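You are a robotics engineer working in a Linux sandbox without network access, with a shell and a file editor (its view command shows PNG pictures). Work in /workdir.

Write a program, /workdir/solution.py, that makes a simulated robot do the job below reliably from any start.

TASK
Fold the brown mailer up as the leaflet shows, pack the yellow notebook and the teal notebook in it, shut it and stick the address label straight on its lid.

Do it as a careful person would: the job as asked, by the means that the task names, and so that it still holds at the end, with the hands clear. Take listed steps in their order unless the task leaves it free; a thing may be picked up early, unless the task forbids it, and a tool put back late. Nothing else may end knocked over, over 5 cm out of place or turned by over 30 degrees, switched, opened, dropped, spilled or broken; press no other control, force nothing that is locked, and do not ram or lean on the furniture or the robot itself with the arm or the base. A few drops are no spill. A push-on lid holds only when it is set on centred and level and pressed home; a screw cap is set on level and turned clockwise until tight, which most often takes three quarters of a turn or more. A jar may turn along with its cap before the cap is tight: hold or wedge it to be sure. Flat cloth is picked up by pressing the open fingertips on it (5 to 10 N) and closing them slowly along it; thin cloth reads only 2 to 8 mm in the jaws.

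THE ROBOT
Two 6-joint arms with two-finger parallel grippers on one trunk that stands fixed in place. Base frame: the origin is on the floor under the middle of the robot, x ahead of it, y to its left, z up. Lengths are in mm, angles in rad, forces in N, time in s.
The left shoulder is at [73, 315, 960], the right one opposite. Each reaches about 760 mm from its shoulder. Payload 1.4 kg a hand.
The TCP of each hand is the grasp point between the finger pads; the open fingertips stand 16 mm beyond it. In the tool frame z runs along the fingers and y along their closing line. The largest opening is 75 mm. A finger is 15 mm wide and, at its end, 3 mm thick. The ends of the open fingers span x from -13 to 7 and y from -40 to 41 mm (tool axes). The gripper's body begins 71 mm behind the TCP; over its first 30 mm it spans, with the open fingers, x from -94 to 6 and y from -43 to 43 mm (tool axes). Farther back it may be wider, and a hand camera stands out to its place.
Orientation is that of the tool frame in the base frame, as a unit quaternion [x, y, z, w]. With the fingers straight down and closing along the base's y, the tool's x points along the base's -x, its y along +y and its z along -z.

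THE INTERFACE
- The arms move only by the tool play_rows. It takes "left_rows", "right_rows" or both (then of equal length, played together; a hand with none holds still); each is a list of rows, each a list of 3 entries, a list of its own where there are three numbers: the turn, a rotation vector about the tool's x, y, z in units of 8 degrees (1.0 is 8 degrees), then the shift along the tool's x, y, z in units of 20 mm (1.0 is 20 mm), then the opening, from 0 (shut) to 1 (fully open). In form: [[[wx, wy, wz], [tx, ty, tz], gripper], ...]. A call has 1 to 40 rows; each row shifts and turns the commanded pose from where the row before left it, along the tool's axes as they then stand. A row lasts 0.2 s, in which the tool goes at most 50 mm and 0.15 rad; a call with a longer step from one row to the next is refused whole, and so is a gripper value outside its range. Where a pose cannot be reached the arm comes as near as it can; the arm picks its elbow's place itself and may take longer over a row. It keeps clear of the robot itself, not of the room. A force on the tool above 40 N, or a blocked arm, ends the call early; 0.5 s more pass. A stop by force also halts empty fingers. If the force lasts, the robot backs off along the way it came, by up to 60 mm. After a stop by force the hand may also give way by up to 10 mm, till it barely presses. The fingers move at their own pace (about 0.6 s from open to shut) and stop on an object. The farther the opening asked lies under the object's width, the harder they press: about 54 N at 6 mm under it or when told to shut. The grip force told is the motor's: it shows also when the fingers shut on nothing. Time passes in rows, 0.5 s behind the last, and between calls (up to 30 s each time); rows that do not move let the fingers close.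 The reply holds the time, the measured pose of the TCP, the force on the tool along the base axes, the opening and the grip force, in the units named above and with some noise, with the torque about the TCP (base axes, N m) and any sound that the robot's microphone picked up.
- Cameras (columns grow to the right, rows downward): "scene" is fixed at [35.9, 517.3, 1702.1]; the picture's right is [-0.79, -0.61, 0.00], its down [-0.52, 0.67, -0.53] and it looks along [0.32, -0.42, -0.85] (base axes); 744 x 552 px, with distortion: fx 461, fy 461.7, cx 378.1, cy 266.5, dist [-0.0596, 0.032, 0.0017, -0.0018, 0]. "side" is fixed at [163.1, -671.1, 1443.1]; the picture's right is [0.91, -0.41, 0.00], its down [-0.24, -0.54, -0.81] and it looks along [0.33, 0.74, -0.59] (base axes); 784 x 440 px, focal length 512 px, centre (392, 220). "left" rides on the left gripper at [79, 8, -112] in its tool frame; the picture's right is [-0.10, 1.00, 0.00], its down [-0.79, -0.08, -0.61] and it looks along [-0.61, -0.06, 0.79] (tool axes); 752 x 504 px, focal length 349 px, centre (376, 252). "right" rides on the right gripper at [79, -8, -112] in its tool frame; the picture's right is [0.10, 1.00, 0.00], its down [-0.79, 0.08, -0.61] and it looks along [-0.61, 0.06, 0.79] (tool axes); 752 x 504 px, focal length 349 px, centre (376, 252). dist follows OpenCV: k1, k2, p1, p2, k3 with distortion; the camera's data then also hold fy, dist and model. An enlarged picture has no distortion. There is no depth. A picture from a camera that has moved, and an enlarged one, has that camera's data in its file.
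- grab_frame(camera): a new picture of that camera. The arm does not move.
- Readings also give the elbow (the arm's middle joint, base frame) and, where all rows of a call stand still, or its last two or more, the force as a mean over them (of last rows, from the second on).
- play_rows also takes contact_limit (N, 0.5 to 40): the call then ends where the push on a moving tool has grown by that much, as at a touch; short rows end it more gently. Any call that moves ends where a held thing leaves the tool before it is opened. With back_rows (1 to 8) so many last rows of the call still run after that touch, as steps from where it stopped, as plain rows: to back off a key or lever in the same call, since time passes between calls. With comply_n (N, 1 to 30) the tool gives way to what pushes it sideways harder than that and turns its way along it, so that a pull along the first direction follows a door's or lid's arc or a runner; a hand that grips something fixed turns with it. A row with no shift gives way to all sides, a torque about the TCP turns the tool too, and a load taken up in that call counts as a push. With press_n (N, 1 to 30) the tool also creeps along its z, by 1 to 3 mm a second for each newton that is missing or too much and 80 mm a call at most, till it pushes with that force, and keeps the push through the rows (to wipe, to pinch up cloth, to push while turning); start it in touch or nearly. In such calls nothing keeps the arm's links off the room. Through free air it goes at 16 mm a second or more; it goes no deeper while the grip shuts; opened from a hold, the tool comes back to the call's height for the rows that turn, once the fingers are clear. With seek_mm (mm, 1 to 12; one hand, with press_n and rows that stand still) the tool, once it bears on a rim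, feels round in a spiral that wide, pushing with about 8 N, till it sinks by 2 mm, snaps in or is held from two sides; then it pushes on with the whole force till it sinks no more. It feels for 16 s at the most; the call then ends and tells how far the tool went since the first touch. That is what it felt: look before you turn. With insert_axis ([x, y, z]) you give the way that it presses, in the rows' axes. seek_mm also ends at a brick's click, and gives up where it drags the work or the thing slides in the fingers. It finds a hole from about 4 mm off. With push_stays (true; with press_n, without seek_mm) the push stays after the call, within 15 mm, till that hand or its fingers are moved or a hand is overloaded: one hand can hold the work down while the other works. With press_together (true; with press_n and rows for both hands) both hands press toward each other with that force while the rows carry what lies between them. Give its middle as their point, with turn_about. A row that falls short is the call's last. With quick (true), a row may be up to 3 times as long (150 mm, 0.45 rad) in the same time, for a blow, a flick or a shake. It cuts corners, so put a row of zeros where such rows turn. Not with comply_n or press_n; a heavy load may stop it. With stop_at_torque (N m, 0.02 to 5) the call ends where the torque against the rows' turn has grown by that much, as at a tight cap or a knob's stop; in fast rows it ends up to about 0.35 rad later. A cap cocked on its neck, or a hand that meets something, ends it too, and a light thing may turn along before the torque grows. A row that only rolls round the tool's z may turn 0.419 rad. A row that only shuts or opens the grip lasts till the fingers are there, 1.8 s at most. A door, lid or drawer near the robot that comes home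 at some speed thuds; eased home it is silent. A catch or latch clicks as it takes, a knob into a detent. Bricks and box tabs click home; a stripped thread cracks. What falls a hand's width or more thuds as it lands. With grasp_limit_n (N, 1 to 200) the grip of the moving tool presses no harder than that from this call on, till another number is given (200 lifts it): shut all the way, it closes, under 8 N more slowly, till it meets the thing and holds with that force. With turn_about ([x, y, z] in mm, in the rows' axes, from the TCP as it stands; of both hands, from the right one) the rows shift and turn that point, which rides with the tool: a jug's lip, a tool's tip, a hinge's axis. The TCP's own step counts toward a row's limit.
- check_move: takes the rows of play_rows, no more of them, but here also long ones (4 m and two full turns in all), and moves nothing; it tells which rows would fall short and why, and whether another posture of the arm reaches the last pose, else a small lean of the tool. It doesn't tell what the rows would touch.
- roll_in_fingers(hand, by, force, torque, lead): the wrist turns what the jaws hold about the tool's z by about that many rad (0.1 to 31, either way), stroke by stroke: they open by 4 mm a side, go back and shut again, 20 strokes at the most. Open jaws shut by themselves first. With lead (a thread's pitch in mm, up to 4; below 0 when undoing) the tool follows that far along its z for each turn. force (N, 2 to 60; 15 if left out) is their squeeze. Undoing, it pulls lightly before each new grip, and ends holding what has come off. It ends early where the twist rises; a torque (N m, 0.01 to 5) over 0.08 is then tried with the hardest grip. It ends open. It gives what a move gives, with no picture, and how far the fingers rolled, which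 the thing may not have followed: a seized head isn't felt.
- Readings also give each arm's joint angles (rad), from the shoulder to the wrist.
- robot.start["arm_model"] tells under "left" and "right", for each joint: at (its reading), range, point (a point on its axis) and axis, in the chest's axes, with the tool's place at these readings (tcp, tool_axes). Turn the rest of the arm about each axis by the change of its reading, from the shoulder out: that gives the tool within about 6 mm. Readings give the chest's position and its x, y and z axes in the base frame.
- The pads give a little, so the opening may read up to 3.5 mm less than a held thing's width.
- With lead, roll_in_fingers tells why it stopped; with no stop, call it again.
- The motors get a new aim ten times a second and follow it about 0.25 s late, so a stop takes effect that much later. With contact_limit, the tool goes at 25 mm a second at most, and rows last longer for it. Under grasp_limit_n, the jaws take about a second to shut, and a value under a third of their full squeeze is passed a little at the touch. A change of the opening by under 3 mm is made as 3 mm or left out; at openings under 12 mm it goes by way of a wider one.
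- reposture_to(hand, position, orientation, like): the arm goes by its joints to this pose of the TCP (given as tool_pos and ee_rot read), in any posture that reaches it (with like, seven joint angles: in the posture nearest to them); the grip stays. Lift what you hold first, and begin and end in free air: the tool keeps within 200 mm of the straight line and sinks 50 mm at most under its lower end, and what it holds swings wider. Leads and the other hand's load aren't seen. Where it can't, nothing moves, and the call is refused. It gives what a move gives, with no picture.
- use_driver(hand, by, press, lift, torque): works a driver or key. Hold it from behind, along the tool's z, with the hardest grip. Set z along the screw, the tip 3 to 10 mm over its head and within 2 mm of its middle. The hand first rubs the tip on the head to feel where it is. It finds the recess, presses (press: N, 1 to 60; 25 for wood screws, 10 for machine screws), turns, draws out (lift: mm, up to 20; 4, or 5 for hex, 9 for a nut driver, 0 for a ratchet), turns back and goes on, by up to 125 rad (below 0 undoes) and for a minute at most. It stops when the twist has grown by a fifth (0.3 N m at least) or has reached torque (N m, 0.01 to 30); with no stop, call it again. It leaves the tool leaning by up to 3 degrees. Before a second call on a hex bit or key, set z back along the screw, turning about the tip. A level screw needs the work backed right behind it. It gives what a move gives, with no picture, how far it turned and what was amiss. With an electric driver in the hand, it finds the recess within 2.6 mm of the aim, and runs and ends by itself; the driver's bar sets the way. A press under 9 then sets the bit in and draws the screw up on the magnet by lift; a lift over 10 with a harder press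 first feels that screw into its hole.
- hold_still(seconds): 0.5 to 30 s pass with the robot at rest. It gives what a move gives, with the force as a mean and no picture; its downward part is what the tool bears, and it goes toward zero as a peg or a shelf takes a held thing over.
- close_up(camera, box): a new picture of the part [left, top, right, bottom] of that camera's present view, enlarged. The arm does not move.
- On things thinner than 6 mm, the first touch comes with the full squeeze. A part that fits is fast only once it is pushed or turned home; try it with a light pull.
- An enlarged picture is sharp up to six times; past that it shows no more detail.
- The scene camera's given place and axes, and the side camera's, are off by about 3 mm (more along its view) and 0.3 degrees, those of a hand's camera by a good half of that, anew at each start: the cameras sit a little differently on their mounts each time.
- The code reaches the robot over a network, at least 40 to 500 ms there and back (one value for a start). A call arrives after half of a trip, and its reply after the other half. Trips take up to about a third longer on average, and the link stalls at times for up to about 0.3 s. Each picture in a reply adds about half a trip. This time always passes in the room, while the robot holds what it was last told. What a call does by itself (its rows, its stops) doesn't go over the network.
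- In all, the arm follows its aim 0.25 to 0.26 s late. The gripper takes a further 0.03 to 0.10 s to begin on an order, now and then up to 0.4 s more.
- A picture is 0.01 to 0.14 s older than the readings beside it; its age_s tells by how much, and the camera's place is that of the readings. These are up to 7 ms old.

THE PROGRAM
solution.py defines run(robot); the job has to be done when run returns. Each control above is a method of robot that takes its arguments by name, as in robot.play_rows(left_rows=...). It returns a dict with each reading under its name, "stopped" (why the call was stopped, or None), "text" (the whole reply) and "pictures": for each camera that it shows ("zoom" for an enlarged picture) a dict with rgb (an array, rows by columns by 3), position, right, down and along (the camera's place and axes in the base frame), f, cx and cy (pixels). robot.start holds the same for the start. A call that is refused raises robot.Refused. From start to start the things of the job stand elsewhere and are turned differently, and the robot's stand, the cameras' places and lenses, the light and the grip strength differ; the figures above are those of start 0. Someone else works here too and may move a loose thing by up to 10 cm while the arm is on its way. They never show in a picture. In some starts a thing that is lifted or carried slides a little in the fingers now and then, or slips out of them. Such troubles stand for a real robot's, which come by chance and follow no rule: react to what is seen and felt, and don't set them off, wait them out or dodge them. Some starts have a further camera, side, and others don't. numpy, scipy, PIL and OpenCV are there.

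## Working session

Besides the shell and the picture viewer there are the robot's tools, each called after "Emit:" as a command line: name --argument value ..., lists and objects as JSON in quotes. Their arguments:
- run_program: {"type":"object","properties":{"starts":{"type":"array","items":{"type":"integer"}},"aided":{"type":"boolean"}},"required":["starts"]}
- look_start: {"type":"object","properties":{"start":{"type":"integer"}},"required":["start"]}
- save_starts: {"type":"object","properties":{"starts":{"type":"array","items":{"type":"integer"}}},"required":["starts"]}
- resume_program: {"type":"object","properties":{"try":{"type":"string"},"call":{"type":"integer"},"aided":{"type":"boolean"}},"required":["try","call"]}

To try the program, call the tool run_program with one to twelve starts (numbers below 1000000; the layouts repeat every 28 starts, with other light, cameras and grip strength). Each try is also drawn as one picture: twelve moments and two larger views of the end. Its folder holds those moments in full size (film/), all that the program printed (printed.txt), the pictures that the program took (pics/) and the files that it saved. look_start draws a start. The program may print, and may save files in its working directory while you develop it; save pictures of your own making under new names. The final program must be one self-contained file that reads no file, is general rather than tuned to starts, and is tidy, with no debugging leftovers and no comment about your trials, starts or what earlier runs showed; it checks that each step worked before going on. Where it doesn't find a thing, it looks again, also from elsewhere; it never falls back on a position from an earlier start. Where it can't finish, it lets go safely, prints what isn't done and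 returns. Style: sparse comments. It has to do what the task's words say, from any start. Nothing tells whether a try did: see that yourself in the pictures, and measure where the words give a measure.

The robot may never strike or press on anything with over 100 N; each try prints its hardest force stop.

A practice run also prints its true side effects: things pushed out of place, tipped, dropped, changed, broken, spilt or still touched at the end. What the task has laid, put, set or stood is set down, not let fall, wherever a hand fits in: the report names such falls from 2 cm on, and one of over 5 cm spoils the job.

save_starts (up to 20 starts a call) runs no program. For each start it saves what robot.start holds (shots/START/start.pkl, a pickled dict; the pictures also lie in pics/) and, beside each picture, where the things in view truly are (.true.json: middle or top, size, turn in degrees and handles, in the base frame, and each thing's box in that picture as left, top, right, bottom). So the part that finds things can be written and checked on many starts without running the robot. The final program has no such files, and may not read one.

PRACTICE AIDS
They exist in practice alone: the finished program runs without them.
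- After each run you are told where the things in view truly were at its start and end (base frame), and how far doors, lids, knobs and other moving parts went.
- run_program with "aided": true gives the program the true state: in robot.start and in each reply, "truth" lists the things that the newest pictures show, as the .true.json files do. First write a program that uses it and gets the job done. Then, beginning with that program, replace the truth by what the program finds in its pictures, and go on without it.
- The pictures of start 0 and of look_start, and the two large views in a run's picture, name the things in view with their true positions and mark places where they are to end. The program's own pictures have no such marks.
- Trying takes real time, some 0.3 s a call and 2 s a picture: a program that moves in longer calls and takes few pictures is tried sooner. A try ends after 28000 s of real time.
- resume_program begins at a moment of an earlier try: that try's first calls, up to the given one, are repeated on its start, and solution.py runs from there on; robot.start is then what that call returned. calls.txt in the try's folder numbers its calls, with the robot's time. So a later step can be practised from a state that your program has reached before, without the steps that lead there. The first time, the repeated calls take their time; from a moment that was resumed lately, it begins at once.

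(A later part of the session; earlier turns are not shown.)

```bash
cd /workdir && wc -l *.py && cat st.py
```

```text
   194 arm.py
   107 core.py
   108 dev.py
    21 draw.py
   564 job.py
    17 lg.py
    13 mk.py
    37 model.py
    73 off.py
   174 plan.py
    16 q.py
    12 show.py
   182 sight.py
    87 solid.py
  1585 solution.py
     3 st.py
    40 st_front.py
     3 st_main.py
    40 ut.py
   127 vis.py
  3403 total
STEPS=['calibrate','fake_survey','sides','pry_front','fold_back','fold_front','turn(400,35,-90)','fold_ears(1)','straighten(1)','raise_side(1)','roll_side(1)',
'fold_ears(-1)','raise_side(-1)','roll_side(-1)','turn(400,0,-90)','fake_books',"pack('teal')","pack('yellow')",'fold_wing(-1)','fold_wing(1)','fold_tuck','nip_tuck','shut']
FAKE=[]
```

```bash
cd /workdir && cat job.py
```

```text
def at(R, p, tip=TIP):
    """The tool pose with orientation R that has a point of the tool at p."""
    return pose(R, np.asarray(p, float) - R @ np.asarray(tip, float))


def up(height):
    return pose(None, height * Z)


def tool(toward, lean, camera):
    """Fingers leaning from straight down toward a bearing, the camera at another bearing (degrees)."""
    a, t, c = np.radians([toward, lean, camera])
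    return rot(t * np.array([np.sin(a), -np.cos(a), 0])) @ aim(-Z, [np.cos(c), np.sin(c), 0])


def standing(R, p, opening=0.0, tip=TIP):
    """Like at, with the lowest point of the fingers at the height of p."""
    T = at(R, p, tip)
    return up(p[2] - lowest([(f, T @ pose(None, [0, s * 37.5 * opening, 0])) for s in (1, -1) for f in FINGERS[s]])) @ T


def station(frame, T, opening=0.0, push=0 * Z):
    """A tool pose and its push, given in a frame that may be a mirror image."""
    return frame @ T @ np.diag([1, np.sign(np.linalg.det(frame)), 1, 1]), opening, frame[:3, :3] @ push


FRONT, BACK, SIDE = pose(rot(Z * np.pi), -62.5 * Y), pose(None, 62.5 * Y), pose(rot(-Z * np.pi / 2), 98.2 * X)


def radial(angle):
    """Along a flap folded by an angle about the x axis, and square to it in the way it folds."""
    c, s = np.cos(np.radians(angle)), np.sin(np.radians(angle))
    return np.array([0, c, s]), np.array([0, -s, c])


def bearing(angle, inward, forward):
    along, square = radial(angle)
    return forward * square - inward * along


def pusher(angle, length, depth, lean, camera=0, x=0.0, slant=0.0, width=0.0):
    """The leading finger behind such a flap, reaching in under its edge by depth."""
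    along, square = radial(angle)
    gape = np.radians(max(0, 83 - lean - angle))
    p = x * X + (length - depth * np.cos(gape)) * along - (1.5 + depth * np.sin(gape)) * square
    R = rot(-X * np.radians(lean)) @ tool(180, slant, camera)
    T = at(R, p, [0, -(2.5 + width / 2) * np.sign(R[1, 1]), 16])
    return up(max(0, -1.5 - lowest([(FINGERS[s][0], T) for s in (1, -1)]))) @ T


def against(name, P, T):
    """T moved square to a panel at P until the shut fingers touch its outer face."""
    points = apply(inv(P) @ T, np.vstack([TIP] + [f.points for s in (1, -1) for f in FINGERS[s][:2]]))
    near = CARD[name].distance(points * [1, 1, 0]) < 0
    return pose(None, P[:3, 2] * (-1.5 - points[near | (np.arange(len(points)) == 0), 2].max())) @ T

BOOK = block((-73, 73), (-4, 4), (-47, 47))


class Job:
    side = 1  #DEV
    def __init__(self, robot):
        self.rig = Mover(robot)
        self.eyes = Eyes(self.rig)
        self.side = 1
        self.B, self.angles = None, dict.fromkeys(list(PANELS)[1:], 0.0)

    def update(self):
        self.rig.things['mailer'] = card_solids(self.B, self.angles)

    def calibrate(self):
        self.B, views = self.eyes.calibrate()
        self.update()

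    def look(self):
        self.fake_look()

    def put(self, hand, T, opening, force, height=30):
        self.rig.travel(hand, up(height) @ T, opening)
        self.rig.go(hand, (up(4) @ T, opening, 0 * Z), (T, opening, -force * Z), step=10)

    def lift(self, *hands, height=35):
        now = {h: self.rig[h].true() for h in hands}
        self.rig.follow({h: [(T, None, 0 * Z), up(height) @ T] for h, T in now.items()}, step=15)

    def drag(self, way, force):
        """Slides the mailer along as much of a way (poses of its floor) as one stroke allows."""
        rig, options = self.rig, []
        for hand in HANDS:
            for x, y, camera in np.ndindex(3, 6, 12):
                T = standing(tool(0, 0, 30 * camera), [50 * x - 50, 40 * y - 30, 1.5], 1.0)
                slack = []
                for B in way:
                    slack.append(min(rig[hand].slack(B @ T), ((B @ T)[0, 3] - self.rim - 45) / 100))
                    if slack[-1] < 0.1:
                        break
                n = int(np.sum(np.array(slack) >= 0.1))
                if n > 1:
                    options.append((n + min(*slack[:n], 0.4) - np.hypot(50 * x - 50, 40 * y - 80) / 400, n, hand, T))
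        for _, n, hand, T in sorted(options, key=lambda o: -o[0]):
            around = rig.around(hand, ['mailer'])
            if all(rig.room(hand, rig[hand].joints_for(up(1) @ B @ T), 1, around) > 3 for B in way[:n]):
                break
        else:
            raise Stuck('no hand reaches the mailer')
        self.put(hand, way[0] @ T, 1, force)
        stations = []
        for A, B in zip(way, way[1:n]):
            move = (B @ T - A @ T)[:3, 3]
            turn = 37 * abs(wrap(yaw_of(B) - yaw_of(A)))
            stations.append((B @ T, 1, force * (0.45 * move / np.hypot(np.linalg.norm(move), turn) - Z)))
        rig.go(hand, *stations, step=16, turn=0.12, rest=1)
        self.note('dragged', hand)  #DEV
        self.lift(hand)
        self.B = way[n - 1]
        self.update()
        return hand

    def move_to(self, x, y, yaw, force=10):
        self.rim = 270
        goal = flat_pose(x, y, np.radians(yaw))
        self.rig.park(self.drag([blend(self.B, goal, s) for s in np.linspace(0, 1, 8)], force))
        self.look()

    def frame(self, side):
        return self.B @ np.diag([side, 1., 1, 1])

    def hold(self, hand, frame, mates, best, spread, push, height=1.5):
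        """Presses shut fingers on the card, clear of the other arm's coming postures."""
        way = lambda x, y, *turn: station(frame, standing(tool(*turn), [x, y, height]), 0, push)
        found = way(*self.rig.choose(hand, lambda *x: [(way(*x), *mate) for mate in mates], best, spread))
        self.put(hand, found[0], 0, -push[2])
        self.rig.go(hand, found)

    def sweep(self, hand, frame, way, angle, end, force, most, step=16):
        """Pushes a flap round its crease; way(angle, force) is the station there. Returns the angle and force reached."""
        arm = self.rig[hand]
        for _ in range(int((end - angle) / step) + 5):
            target = min(angle + step, end)
            if not self.rig.go(hand, way(target, force), step=8):
                break
            goal, tip = (apply(inv(frame) @ T, arm.tip) for T in (arm.goal, arm.bent()))
            lag = np.degrees(wrap(np.arctan2(goal[2], goal[1]) - np.arctan2(tip[2], tip[1])))
            self.note(f'sweep {target:.0f} lag {lag:.0f} rho {np.hypot(*tip[1:]):.0f}/{np.hypot(*goal[1:]):.0f} R {force:.1f}')  #DEV
            angle, force = target - lag, np.clip(force + 0.002 * lag * np.hypot(*goal[1:]), 0, most)
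            if target == end and lag < 3:
                break
        return angle, force

    def edge(self, frame, panel, point):
        """Angle and distance of a point of a panel, seen from the crease of a frame."""
        p = apply(inv(frame) @ panel_poses(self.B, self.angles)[panel], point)
        return np.degrees(np.arctan2(p[2], p[1])), np.hypot(*p[1:])

    def card(self, *skip, **angles):
        """The card to keep clear of; the upright lid may be pushed back a little."""
        return card_solids(self.B, {**self.angles, 'back': min(self.angles['back'], 78), **angles}, skip)

    def prier(self, frame, length, x, tilt=8.0, slant=0.0):
        """Stations at which the pad of an open finger bears on the cut edge of a flap."""
        def way(angle, force=0, inward=0, away=0 * Z):
            along, square = radial(angle)
            T = at(rot(-X * np.radians(tilt)) @ tool(180, slant, 0), x * X + length * along - 1.5 * square + away, TIP - 37.5 * Y)
            return station(frame, T, 1, bearing(angle, inward, force))
        return way

    def pry(self, hand, way, tops, force):
        """Lifts a flat flap by friction: a little, so that the pad can get below its edge, then far enough to leave a set."""
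        rig = self.rig
        rig.travel(hand, way(0, 0, 0, [0, 8, 25])[0], 1)
        for top in tops:
            rig.go(hand, way(0, 0, 0, [0, 8, 4]), way(0, -5, 0, [0, 8, 0]), step=7, rest=1)
            rig.go(hand, way(0, -4, 3, [0, 8, 0]), *[way(0, -4, 7.5)] * 2, way(0, -4, 6.5), way(0, 0, 6.5), step=5, rest=1)
            arc = np.linspace(0, top, int(top / 6) + 1)[1:]
            rig.go(hand, *[way(angle, force * min(1, angle / 15), np.interp(angle, [16, 28], [6.5, 3.5])) for angle in arc], step=10, rest=8)
            self.note('pried', hand)  #DEV
            rig.go(hand, way(0.4 * top, 0, 2), way(0.4 * top), way(0.4 * top, 0, 0, [0, 12, 0]), step=14)
            self.note('let go')  #DEV
        rig.go(hand, way(0.4 * top, 0, 0, [0, 12, 30]), step=14)

    def pry_front(self):
        """One finger stands on the floor while the other squeezes the wall's edge and tips it up."""
        rig, frame = self.rig, self.frame(self.side)
        way = lambda x, tilt, width=60, force=22, inward=0: station(frame, at(tool(-90, tilt, 0), [x, 0.5 * width - 77, 1.5], TIP - width / 2 * Y), width / 75, inward * Y - force * Z)
        hand, (x, top) = rig.either(lambda x, top: [(way(x, tilt), []) for tilt in (0, top)], [55, 28], [25, 4])
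        rig.travel(hand, up(25) @ way(x, -3, 75)[0], 1)
        for _ in range(4):
            rig[hand].tip = TIP - 22 * self.side * Y
            rig.go(hand, (up(4) @ way(x, -3, 75)[0], 1, 0 * Z), way(x, -3, 75, 22, 4), step=10)
            rig.jaws(hand, 0.7, grasp_limit_n=19)
            self.note(f"shut {rig.reply[hand + '_grasp_force']}", hand)  #DEV
            rig[hand].tip = TIP - 45 * self.side * Y
            T, _, push = way(x, top, 66, 21, 4)
            rig.go(hand, (T, 0.7, push), turn=0.065)
            self.note(f"pried {rig.reply[hand + '_grasp_force']}", hand)  #DEV
            rig.go(hand, way(x, top, 75, 0), up(18) @ way(x, top, 75)[0], up(18) @ way(x, -3, 75)[0], grasp_limit_n=200)
            self.look()
            frame = self.frame(self.side)
            if self.angles['front'] > 14:
                break
        rig[hand].tip = TIP
        self.lift(hand)

    def fold_back(self):
        rig, hand, frame = self.rig, HANDS[self.side > 0], self.frame(self.side) @ BACK
        length, first = 212.5, 10

        def way(angle, force, inward=0, away=0 * Z):
            T = pusher(angle, length, np.interp(angle, [60, 85, 105, 130], [first, 40, 75, 174]), np.interp(angle, [0, 30, 90], [10, 20, 35]), 0, 20)
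            return station(frame, pose(None, away) @ T, 0, bearing(angle, inward, force))

        mates = [(rig.bodies(hand, way(angle, force)), self.card('floor', back=min(angle, 143))) for angle, force in ((155, 10), (110, 2))]
        rig.travel(hand, way(0, 0, 0, [0, 10, 110])[0], 1)
        self.hold(other(hand), self.frame(self.side), mates, [20, -30, 110, 42, 20], [30, 5, 25, 8, 30], np.array([0, 2, -21]))
        for _ in range(4):
            rig[hand].tip = TIP - 37.5 * self.side * Y
            self.pry(hand, self.prier(frame, 212.5, 20), (10, 36), 1.3)
            rig[hand].tip = TIP
            self.look()
            frame = self.frame(self.side) @ BACK
            start, length = self.edge(frame, 'tuck', [0, 275, 0])
            if start > 3:
                break
        else:
            raise Stuck('the lid does not come up')
        first = np.clip(length * np.sin(np.radians(start)) - 3, 4, 18)
        rig.go(hand, way(start, 0, 0, [0, 18, 30]), way(start, 0, 0, [0, 18, 0]), way(start, 0), step=10)
        self.note('under', hand, other(hand))  #DEV
        self.sweep(hand, frame, way, start, 105, 1.3, 2.4, step=20)
        rig.go(hand, *[way(angle, force, 0.7 * force) for angle, force in ((110, 1.9), (117, 2.6), (124, 3.8), (130, 5.5))], step=10, rest=1)
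        self.note('slid', hand, other(hand))  #DEV
        self.sweep(hand, frame, way, 130, 155, 6, 12, step=12)
        rig.wait(10)
        self.note('over', hand, other(hand))  #DEV
        rig.go(hand, way(130, 3), *[way(angle, 0) for angle in (118, 105, 90)], way(90, 0, 0, [0, 30, 60]), step=16)
        self.lift(other(hand), height=60)
        self.look()

    def fold_front(self):
        rig, hand, frame = self.rig, HANDS[self.side < 0], self.frame(self.side) @ FRONT
        start = self.angles['front']
        assert start > 8  #DEV
        depth = np.clip(48 * np.sin(np.radians(start)) - 3, 4, 12)

        def way(angle, force, inward=None, away=0 * Z):
            T = pusher(angle, 48, np.interp(angle, [60, 90], [depth, 10]), np.interp(angle, [20, 140], [18, 30]), 180, 40, -10)
            return station(frame, pose(None, away) @ T, 0, bearing(angle, np.interp(angle, [25, 60], [5, 0]) if inward is None else inward, force))

        rig.travel(hand, way(start, 0, 0, [0, 40, 70])[0], 0)
        mates = [(rig.bodies(hand, way(angle, 7)), self.card('floor', 'outerL', 'outerR', front=angle)) for angle in (150, 20, 50, 90, 130)]
        self.hold(other(hand), self.frame(self.side), mates, [60, 15, 200, 15, 0], [30, 20, 90, 20, 80], np.array([0, -4.5, -24]))
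        rig.travel(hand, way(start, 0, 0, [0, 12, 20])[0], 0)
        rig.go(hand, way(start, 0, 0, [0, 12, 0]), way(start, 0), step=5)
        self.note('touch', hand, other(hand))  #DEV
        self.sweep(hand, frame, way, start, 155, 5, 12)
        rig.wait(8)
        self.note('over', hand, other(hand))  #DEV
        rig.go(hand, way(130, 3), way(105, 0), way(82, 0), way(82, 0, 0, [0, 15, 40]), step=15)
        self.lift(other(hand), height=60)
        self.look()

    def carry(self, way):
        """Takes the mailer by its front wall and slides it along as much of a way as one stroke allows."""
        rig, angle = self.rig, self.angles['front']
        grip = lambda x, slant, camera, lean: FRONT @ at(rot(X * np.radians(angle - 90 + lean)) @ tool(0, slant, 180 * (camera > 0)), x * X + 24 * radial(angle + lean)[0])
        for n in range(len(way), 1, -1):
            moments = [(way[n - 1], 38), (way[0], 38)] + [(B, 0) for B in way[:n]]
            make = lambda *x: [((up(rise) @ B @ grip(*x), 0.3, 0 * Z), card_solids(B, self.angles, ['front'])) for B, rise in moments]
            try:
                hand, found = rig.either(make, [0, 0, 0, 12], [55, 25, 50, 10])
                break
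            except Stuck:
                if n == 2:
                    raise
        T = grip(*found)
        above = up(38) @ T
        rig.travel(hand, self.B @ above, 0.5)
        rig.go(hand, self.B @ T)
        rig.jaws(hand, 0, grasp_limit_n=20)
        self.note('gripped', hand)  #DEV
        rig.go(hand, *[B @ T for B in way[1:n]], step=18, rest=2)
        self.B = way[n - 1]
        self.update()
        rig.jaws(hand, 0.5, grasp_limit_n=200)
        rig.go(hand, self.B @ above)
        rig.park(hand)
        self.look()
        return n == len(way)

    def turn(self, x, y, yaw):
        goal = flat_pose(x, y, np.radians(yaw))
        while not self.carry([blend(self.B, goal, s) for s in np.linspace(0, 1, 5)]):
            pass

    def seen_from(self, side):
        """The angles of the mailer, mirrored if side is -1."""
        swap = str.maketrans('LR', 'RL') if side < 0 else {}
        return {name.translate(swap): angle for name, angle in self.angles.items()}

    def touch(self, side, name, point, R, force=0, rise=0, **angles):
< truncated lines 303-308 >
...turn):
        sign = 1 if name == 'bear' else -1
        return lambda angle, *push: self.touch(side, name + 'R', (135, 86 * sign), tool(toward, lean, camera - sign * turn * angle), *push, **{name + 'R': angle})

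    def flap_way(self, side, first):
        frame = self.frame(side) @ SIDE

        def way(angle, force, inward=0, away=0 * Z):
            width = np.interp(angle, [50, 90], [0, 52])
            lean, slant = np.interp(angle, [10, 40, 90, 160], [14, 20, 20, 0]), np.interp(angle, [10, 70], [12, 33])
            T = pusher(angle, 101, np.interp(angle, [50, 90], [first, 15]), lean, 0, np.interp(angle, [10, 80], [30, 4]), slant, width)
            return station(frame, pose(None, away) @ T, width / 75, bearing(angle, inward, force))
        return way

    def roll_way(self, side, angle, force, outward=0):
        T = pusher(angle, 53, np.interp(angle, [90, 180], [13, 16]), np.interp(angle, [90, 160], [20, 0]), 0, 4, 33, 52)
        return station(self.frame(side) @ SIDE @ up(48), T, 52 / 75, bearing(angle, outward, force))

    def wipe_way(self, side, height, force=0, inner=None, tilt=0.0):
        inner, outer = inner or np.interp(height, [30, 52], [-26, -35]), np.interp(height, [36, 45], [3, 15]) + 0.6 * tilt
        T = at(rot(X * np.radians(tilt)) @ tool(180, 33, 0), [4, (inner + outer) / 2, height])
        return station(self.frame(side) @ SIDE, T, (outer - inner) / 75, -force * Z - np.interp(height, [25, 45], [0, 1]) * Y)

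    def fold_ears(self, side):
        rig, hand, tag = self.rig, HANDS[side > 0], 'LR'[side > 0]
        holder = [-55, -20, 25, 26, 310]
        mate = rig.bodies(other(hand), station(self.frame(side), standing(tool(*holder[2:]), [*holder[:2], 1.5]), 0, -20 * Z))
        behind = {name: self.angles[name + tag] - 20 for name in ('bear', 'fear')}
        ears, mates = {}, [rig.bodies(hand, s) for s in (self.roll_way(side, 185, 5), self.wipe_way(side, 12, 5), self.roll_way(side, 120, 5))]
        for name in ('bear', 'fear'):
            make = lambda *x: [(self.ear_way(side, name, *x)(angle, 1.5), mate, self.card(name + tag, 'floor', back=self.angles['back'])) for angle in (148, behind[name], 40, 100)]
            found = rig.choose(hand, make, [135, 28, 212, 0.1] if name == 'bear' else [130, 22, 208, 0.3], [25, 9, 16, 0.2])
            ears[name] = self.ear_way(side, name, *found)
            mates += [rig.bodies(hand, ears[name](angle, 1.5)) for angle in (148, 90)]
        rig.park(hand)
        card = self.card('floor', back=self.angles['back'])
        if self.angles['outer' + 'RL'[side > 0]] < 80:
            card += self.card('floor', back=92, lid=self.angles['lid'] + 8)
        self.hold(other(hand), self.frame(side), [(m, card) for m in mates], holder, [20, 20, 50, 12, 45], np.array([2.5, 0, -18]))
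        for name, ear in ears.items():
            rig.travel(hand, ear(behind[name], 0, 45)[0], 0)
            rig.go(hand, ear(behind[name]), *[ear(angle, 1.1) for angle in np.linspace(behind[name] + 20, 145, 10)], step=9, rest=1)
            rig.wait(5)
            self.note('ear', hand)  #DEV
            rig.go(hand, ear(125, 0.5), ear(100, 0), ear(100, 0, 55), step=15)
            self.angles[name + tag] = 85
            self.update()
        self.look()
        assert min(self.angles['fear' + tag], self.angles['bear' + tag]) > 75  #DEV

    def straighten(self, side):
        """Pushes the long walls upright, so that their ears don't stand in the way of the side wall."""
        rig, hand, now = self.rig, HANDS[side > 0], self.angles
        mate = rig.bodies(other(hand))
        for name, point, before, after, force, toward in (
                ('front', (62, -99), dict(front=now['front'] - 16), dict(front=91), 3.5, 90),
                ('tuck', (55, 262), dict(back=now['back'] - 5), dict(back=92, lid=now['lid'] + 8), 0.8, 90)):
            way = lambda R, *push, **angles: self.touch(side, name, point, R, *push, **angles)
            moments = ((0, 30, before), (force, 0, after), (0, 0, before))
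            make = lambda *x: [(way(tool(*x), *push, **angles), mate, card_solids(self.B, {**now, **angles}, [name])) for *push, angles in moments]
            R = tool(*rig.choose(hand, make, [toward, 20, 240], [70, 20, 80]))
            rig.travel(hand, way(R, 0, 30, **before)[0], 0)
            rig.go(hand, way(R, **before), way(R, force, **after), step=7, rest=4)
            self.note('straight', hand)  #DEV
            rig.go(hand, way(R, **before), way(R, 0, 30, **before), step=10)
        self.look()

    def raise_side(self, side):
        rig, hand = self.rig, HANDS[side > 0]
        for _ in range(4):
            frame = self.frame(side) @ SIDE
            rig[hand].tip = TIP - 37.5 * side * Y
            self.pry(hand, self.prier(frame, 101, 40, 8, 8), (14, 38), 1.7)
            rig[hand].tip = TIP
            self.look()
            start, _ = self.edge(frame, 'inner' + 'LR'[side > 0], [199.2 * side, 0, 0])
            if start > 5:
                break
        else:
            raise Stuck('a side flap does not come up')
        way = self.flap_way(side, np.clip(101 * np.sin(np.radians(start)) - 3, 4, 15))
        rig.go(hand, way(start, 0, 0, [0, 15, 30]), way(start, 0, 0, [0, 15, 0]), way(start, 0), step=10)
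        self.note('under', hand, other(hand))  #DEV
        self.sweep(hand, frame, way, start, 90, 1.8, 4, step=20)
        self.snap((60 * side, 0, 40), 130)  #DEV
        assert self.now()['outer' + 'LR'[side > 0]] > 70 or 'Fake' in str(rig.robot.r)  #DEV

    def roll_side(self, side):
        rig, hand, clicks = self.rig, HANDS[side > 0], self.rig.clicks
        rig.go(hand, *[self.roll_way(side, *moment) for moment in ((90, 2), (120, 2.7), (150, 3), (170, 3, -0.5), (180, 3, -1))], step=7, rest=1)
        self.note('rolled', hand)  #DEV
        rig.go(hand, *[self.wipe_way(side, height, 3) for height in (52, 44, 34, 22, 12)], self.wipe_way(side, 12, 1), step=6, rest=1)
        self.note('wiped', hand)  #DEV
        rig.jaws(hand, 0, grasp_limit_n=25)
        for tilt, force in ((0, 0), (0, -3), (6, 0), (12, 5), (12, 12)):
            rig.go(hand, (self.wipe_way(side, 12, 0, -9, tilt)[0], 0, -force * Z), rest=3)
            self.note(f'tilt {tilt} {force}', hand)  #DEV
        rig.go(hand, (self.wipe_way(side, 12, 0, -9)[0], 0, 0 * Z))
        rig.jaws(hand, 0.5, grasp_limit_n=200)
        ridge = lambda height, force=0: station(self.frame(side) @ SIDE, standing(tool(180, 33, 0), [4, -3.4, height]), 0, -force * Z)
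        rig.go(hand, ridge(62)[0], step=14)
        rig.jaws(hand, 0)
        rig.go(hand, ridge(50), ridge(49.5, 14), rest=8)
        self.note('ridge', hand)  #DEV
        rig.go(hand, ridge(50), ridge(100), step=15)
        self.lift(other(hand), height=70)
        self.look()
        return rig.clicks > clicks

    def pack(self, name):
        """Stands a notebook in the mailer and lowers it along the front finger."""
        rig, hand, arm, book = self.rig, 'left', self.rig['left'], self.books[name]
        floor = 1.5 + 8 * (2 - len(self.books))
        grip = lambda slant: at(tool(0, slant, 180), [0, 0, 23])
        leaning = lambda angle, rise=0, back=56: self.B @ pose(rot(X * np.radians(angle)), [0, back, floor + 3 + rise]) @ pose(None, 47 * Z)

        def ladder(slant, angle, lean, depth, width, away=0 * Z):
            R = rot(X * np.radians(lean)) @ grip(slant)[:3, :3]
            T = at(R, apply(inv(self.B) @ leaning(angle), [0, -3.5, 47]) + away, TIP - depth * unit(rot(Y * np.radians(slant)).T @ Z) - width / 2 * Y)
            return station(self.B, T, width / 75)

        rungs = ((40, 40, 24, 14), (42, 36, 22, 30), (55, 22, 20, 50), (68, 13, 15, 60), (80, 10, 8, 62), (80, 8, 8, 62, [0, -7, 0]), (80, 8, 8, 62, [0, -7, 70]))
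        del rig.things[name]
        make = lambda slant: [((T @ grip(slant), 0.4, 0 * Z), self.card('floor')) for T in (up(105) @ book, book, leaning(40, 60, 45))] + [(ladder(slant, *r), []) for r in rungs[2:5]]
        _, (slant,) = rig.either(make, [20], [20], [hand])
        G = grip(slant)
        rig.travel(hand, up(45) @ book @ G, 0.45)
        rig.go(hand, book @ G, rest=2)
        rig.jaws(hand, 0, grasp_limit_n=40)
        self.note('gripped', hand)  #DEV
        arm.load = [(BOOK, inv(G))]
        rig.go(hand, up(30) @ book @ G, up(105) @ book @ G, step=15)
        rig.travel(hand, leaning(40, 60, 45) @ G, 0)
        self.note('above', hand)  #DEV
        rig.go(hand, leaning(40, 6, 50) @ G, leaning(40) @ G, rest=2)
        self.snap((0, 0, 40), 200, ('scene',))  #DEV
        arm.load = []
        for r in rungs:
            rig.go(hand, ladder(slant, *r), step=10, grasp_limit_n=200)
            self.note(f'rung {r[0]} ' + self.told(name), hand)  #DEV
        del self.books[name]
        rig.park(hand)
        self.look()

    def clasp(self, side, name, point, heading, opening, back=0, **angles):
        """The station with a panel between the jaws; heading is the fingers' direction in the flat blank."""
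        P = panel_poses(np.eye(4), {**self.seen_from(side), **angles})[name]
        way = rot(Z * np.radians(heading))
        return station(self.frame(side), P @ at(aim(way @ X, way @ Y), np.array([*point, 0]) - back * way @ X), opening)

    def pin(self, side, stations):
        """The hand from the other side presses on the notebooks."""
        hand, card = HANDS[side > 0], self.card('floor', back=self.angles['back'])
        self.rig.park(hand)
        mates = [(self.rig.bodies(hand, s), card) for s in stations]
        self.hold(other(hand), self.frame(side), mates, [-42, -10, 55, 34, 290], [15, 15, 35, 14, 45], np.array([2.5, 1, -13]), 15.5)

    def twist(self, hand, way, start, most):
        """Takes a flap of the lid between the jaws and turns it in."""
        rig = self.rig
        rig.travel(hand, way(start, 0.6, 45)[0], 0.6)
        rig.go(hand, way(start, 0.6), rest=2)
        rig.jaws(hand, 0, grasp_limit_n=45)
        self.note('gripped', hand)  #DEV
        rig.go(hand, *[way(angle, 0) for angle in np.linspace(start, most, 9)], rest=12)
        self.note('twisted', hand)  #DEV
        rig.go(hand, *[way(angle, 0) for angle in np.linspace(most, 0.57 * most, 4)])
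        rig.jaws(hand, 0.35, grasp_limit_n=200)
        rig.go(hand, way(0.57 * most, 0.35, 45))

    def nip(self, side, name, crease, outward, heading, leans, length, gap, force):
        """Wipes a half-folded flap on toward the lid and squeezes it to a gap there, so that it springs back less."""
        rig, hand, turn = self.rig, HANDS[side > 0], rot(Z * np.radians(heading))
        P = panel_poses(np.eye(4), self.angles)['lid']

        def way(ahead, high, push=0, behind=2.0, lean=leans[-1]):
            R = rot(X * np.radians(max(0, lean - self.angles['lid']))) @ P[:3, :3] @ aim(turn @ X, turn @ Y)
            T = at(R, apply(P, np.r_[crease, ahead] + (high + 3) * outward), TIP - (ahead + behind) / 2 * Y * np.sign(R[1, 1]))
            return station(self.frame(side), T, (ahead + behind) / 75, -push * force * np.round(P[:3, :3] @ outward))

        def arc(angle, push, behind):
            _, high, ahead = length * radial(angle)[0] - 10 * radial(max(angle, leans[0] + 7))[0]
            return way(ahead, high + 2, push, behind, np.interp(angle, [60, 105], leans))

        start = self.angles[name]
        T, opening, _ = arc(start, 0, 14)
        rig.travel(hand, pose(None, 22 * self.frame(side)[:3, :3] @ P[:3, :3] @ outward) @ T, opening)
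        stations = [arc(angle, min(1, (angle - start) / 15), np.interp(angle, [90, 105], [14, 7])) for angle in np.linspace(start, 105, 7)]
        rig.go(hand, *stations, way(0.72 * length, -17, 0.9), step=6, turn=0.08)
        self.note('arc', hand)  #DEV
        rig.go(hand, way(0.72 * length, -length, 0.8), way(0.72 * length, -length, 0.3), step=6, rest=1)
        self.note('wiped', hand)  #DEV
        rig.go(hand, way(gap, -length, 0.2), step=2, grasp_limit_n=35)
        rig.wait(9)
        self.note('nipped', hand)  #DEV
        rig.go(hand, way(length + 9, -length + 4, 0, 4), step=4, grasp_limit_n=200)
        rig.go(hand, way(length + 9, 25, 0, 8))

    def fold_wing(self, side):
        hand, name = HANDS[side > 0], 'wing' + 'LR'[side > 0]
        way = lambda angle, *rest: self.clasp(side, 'wingR', (110, 192), 226, *rest, wingR=angle)
        self.pin(side, [way(112, 0)] + [self.tuck_way(angle, 0) for angle in (88, 60) if side > 0])
        self.twist(hand, way, self.angles[name], 112)
        self.angles[name] = 60
        self.update()
        self.nip(side, name, (87.3, 182), X, 214, (0, 0), 39, 19, 4.5)
        self.angles[name] = 90
        self.update()
        if side < 0:
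            self.lift(other(hand), height=70)
        self.look()

    def tuck_way(self, angle, *rest):
        return self.clasp(1, 'tuck', (25, 255), 232, *rest, tuck=angle, lid=np.interp(angle, [0, 50, 88], [self.angles['lid'], 7, -7]))

    def fold_tuck(self):
        self.twist('right', self.tuck_way, self.angles['tuck'], 88)
        self.angles.update(tuck=48, lid=3)
        self.update()
        self.lift('left', height=70)
        self.rig.park('left')
        self.look()

    def nip_tuck(self):
        self.nip(1, 'tuck', (10, 232), Y, 232, (60, 12), 43, 2, 6)
        self.angles['tuck'] = 104
        self.look()
        assert self.angles['tuck'] > 95  #DEV

    def shut(self):
        """Two fingertips astride the lid's front crease bear down on it, which doesn't push the mailer away."""
        rig, hand = self.rig, 'right'

        def way(angle, force=0, rise=0):
            ridge = apply(panel_poses(np.eye(4), {**self.angles, 'lid': angle})['lid'], [5, 232, 0])
            behind, ahead = np.interp(angle, [5, 35, 55, 70], [4, 13, 20, 23]), np.interp(angle, [5, 35, 55, 70, 85], [24, 15, 8, 5, 14])
            low = np.interp(angle, [5, 35, 55, 70, 80, 90], [5, 13, 11, 6.5, 2.5, -1.5])
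            R = tool(180, np.interp(angle, [10, 70], [38, 20]), 0)
            R = rot(X * np.radians(np.interp(angle, [5, 25], [10, 0]))) @ R
            return station(self.B, standing(R, ridge + [0, (behind - ahead) / 2, rise - low], (behind + ahead) / 75), (behind + ahead) / 75, -force * Z)

        start = self.angles['lid']
        rig.travel(hand, *way(start, 0, 30)[:2])
        rig.go(hand, way(start), way(start, 4), step=8)
        for part in np.array_split(np.linspace(start, 92, 19)[1:], 6):
            rig.go(hand, *[way(angle, np.interp(angle, [25, 50], [4, 3])) for angle in part], step=6, rest=1)
            self.note(f'lid {part[-1]:.0f}', hand)  #DEV
        self.snap((0, 0, 60), 170)  #DEV
        for force in (6, 12):
            rig.go(hand, way(92, force), rest=5)
            self.note(f'press {force}', hand)  #DEV
        rig.wait(8)
        rig.go(hand, way(92), way(92, 0, 15), way(92, 0, 70), step=6)
        self.note('off', hand)  #DEV
        self.look()
        rig.wait(20)
        self.note('later')  #DEV
```

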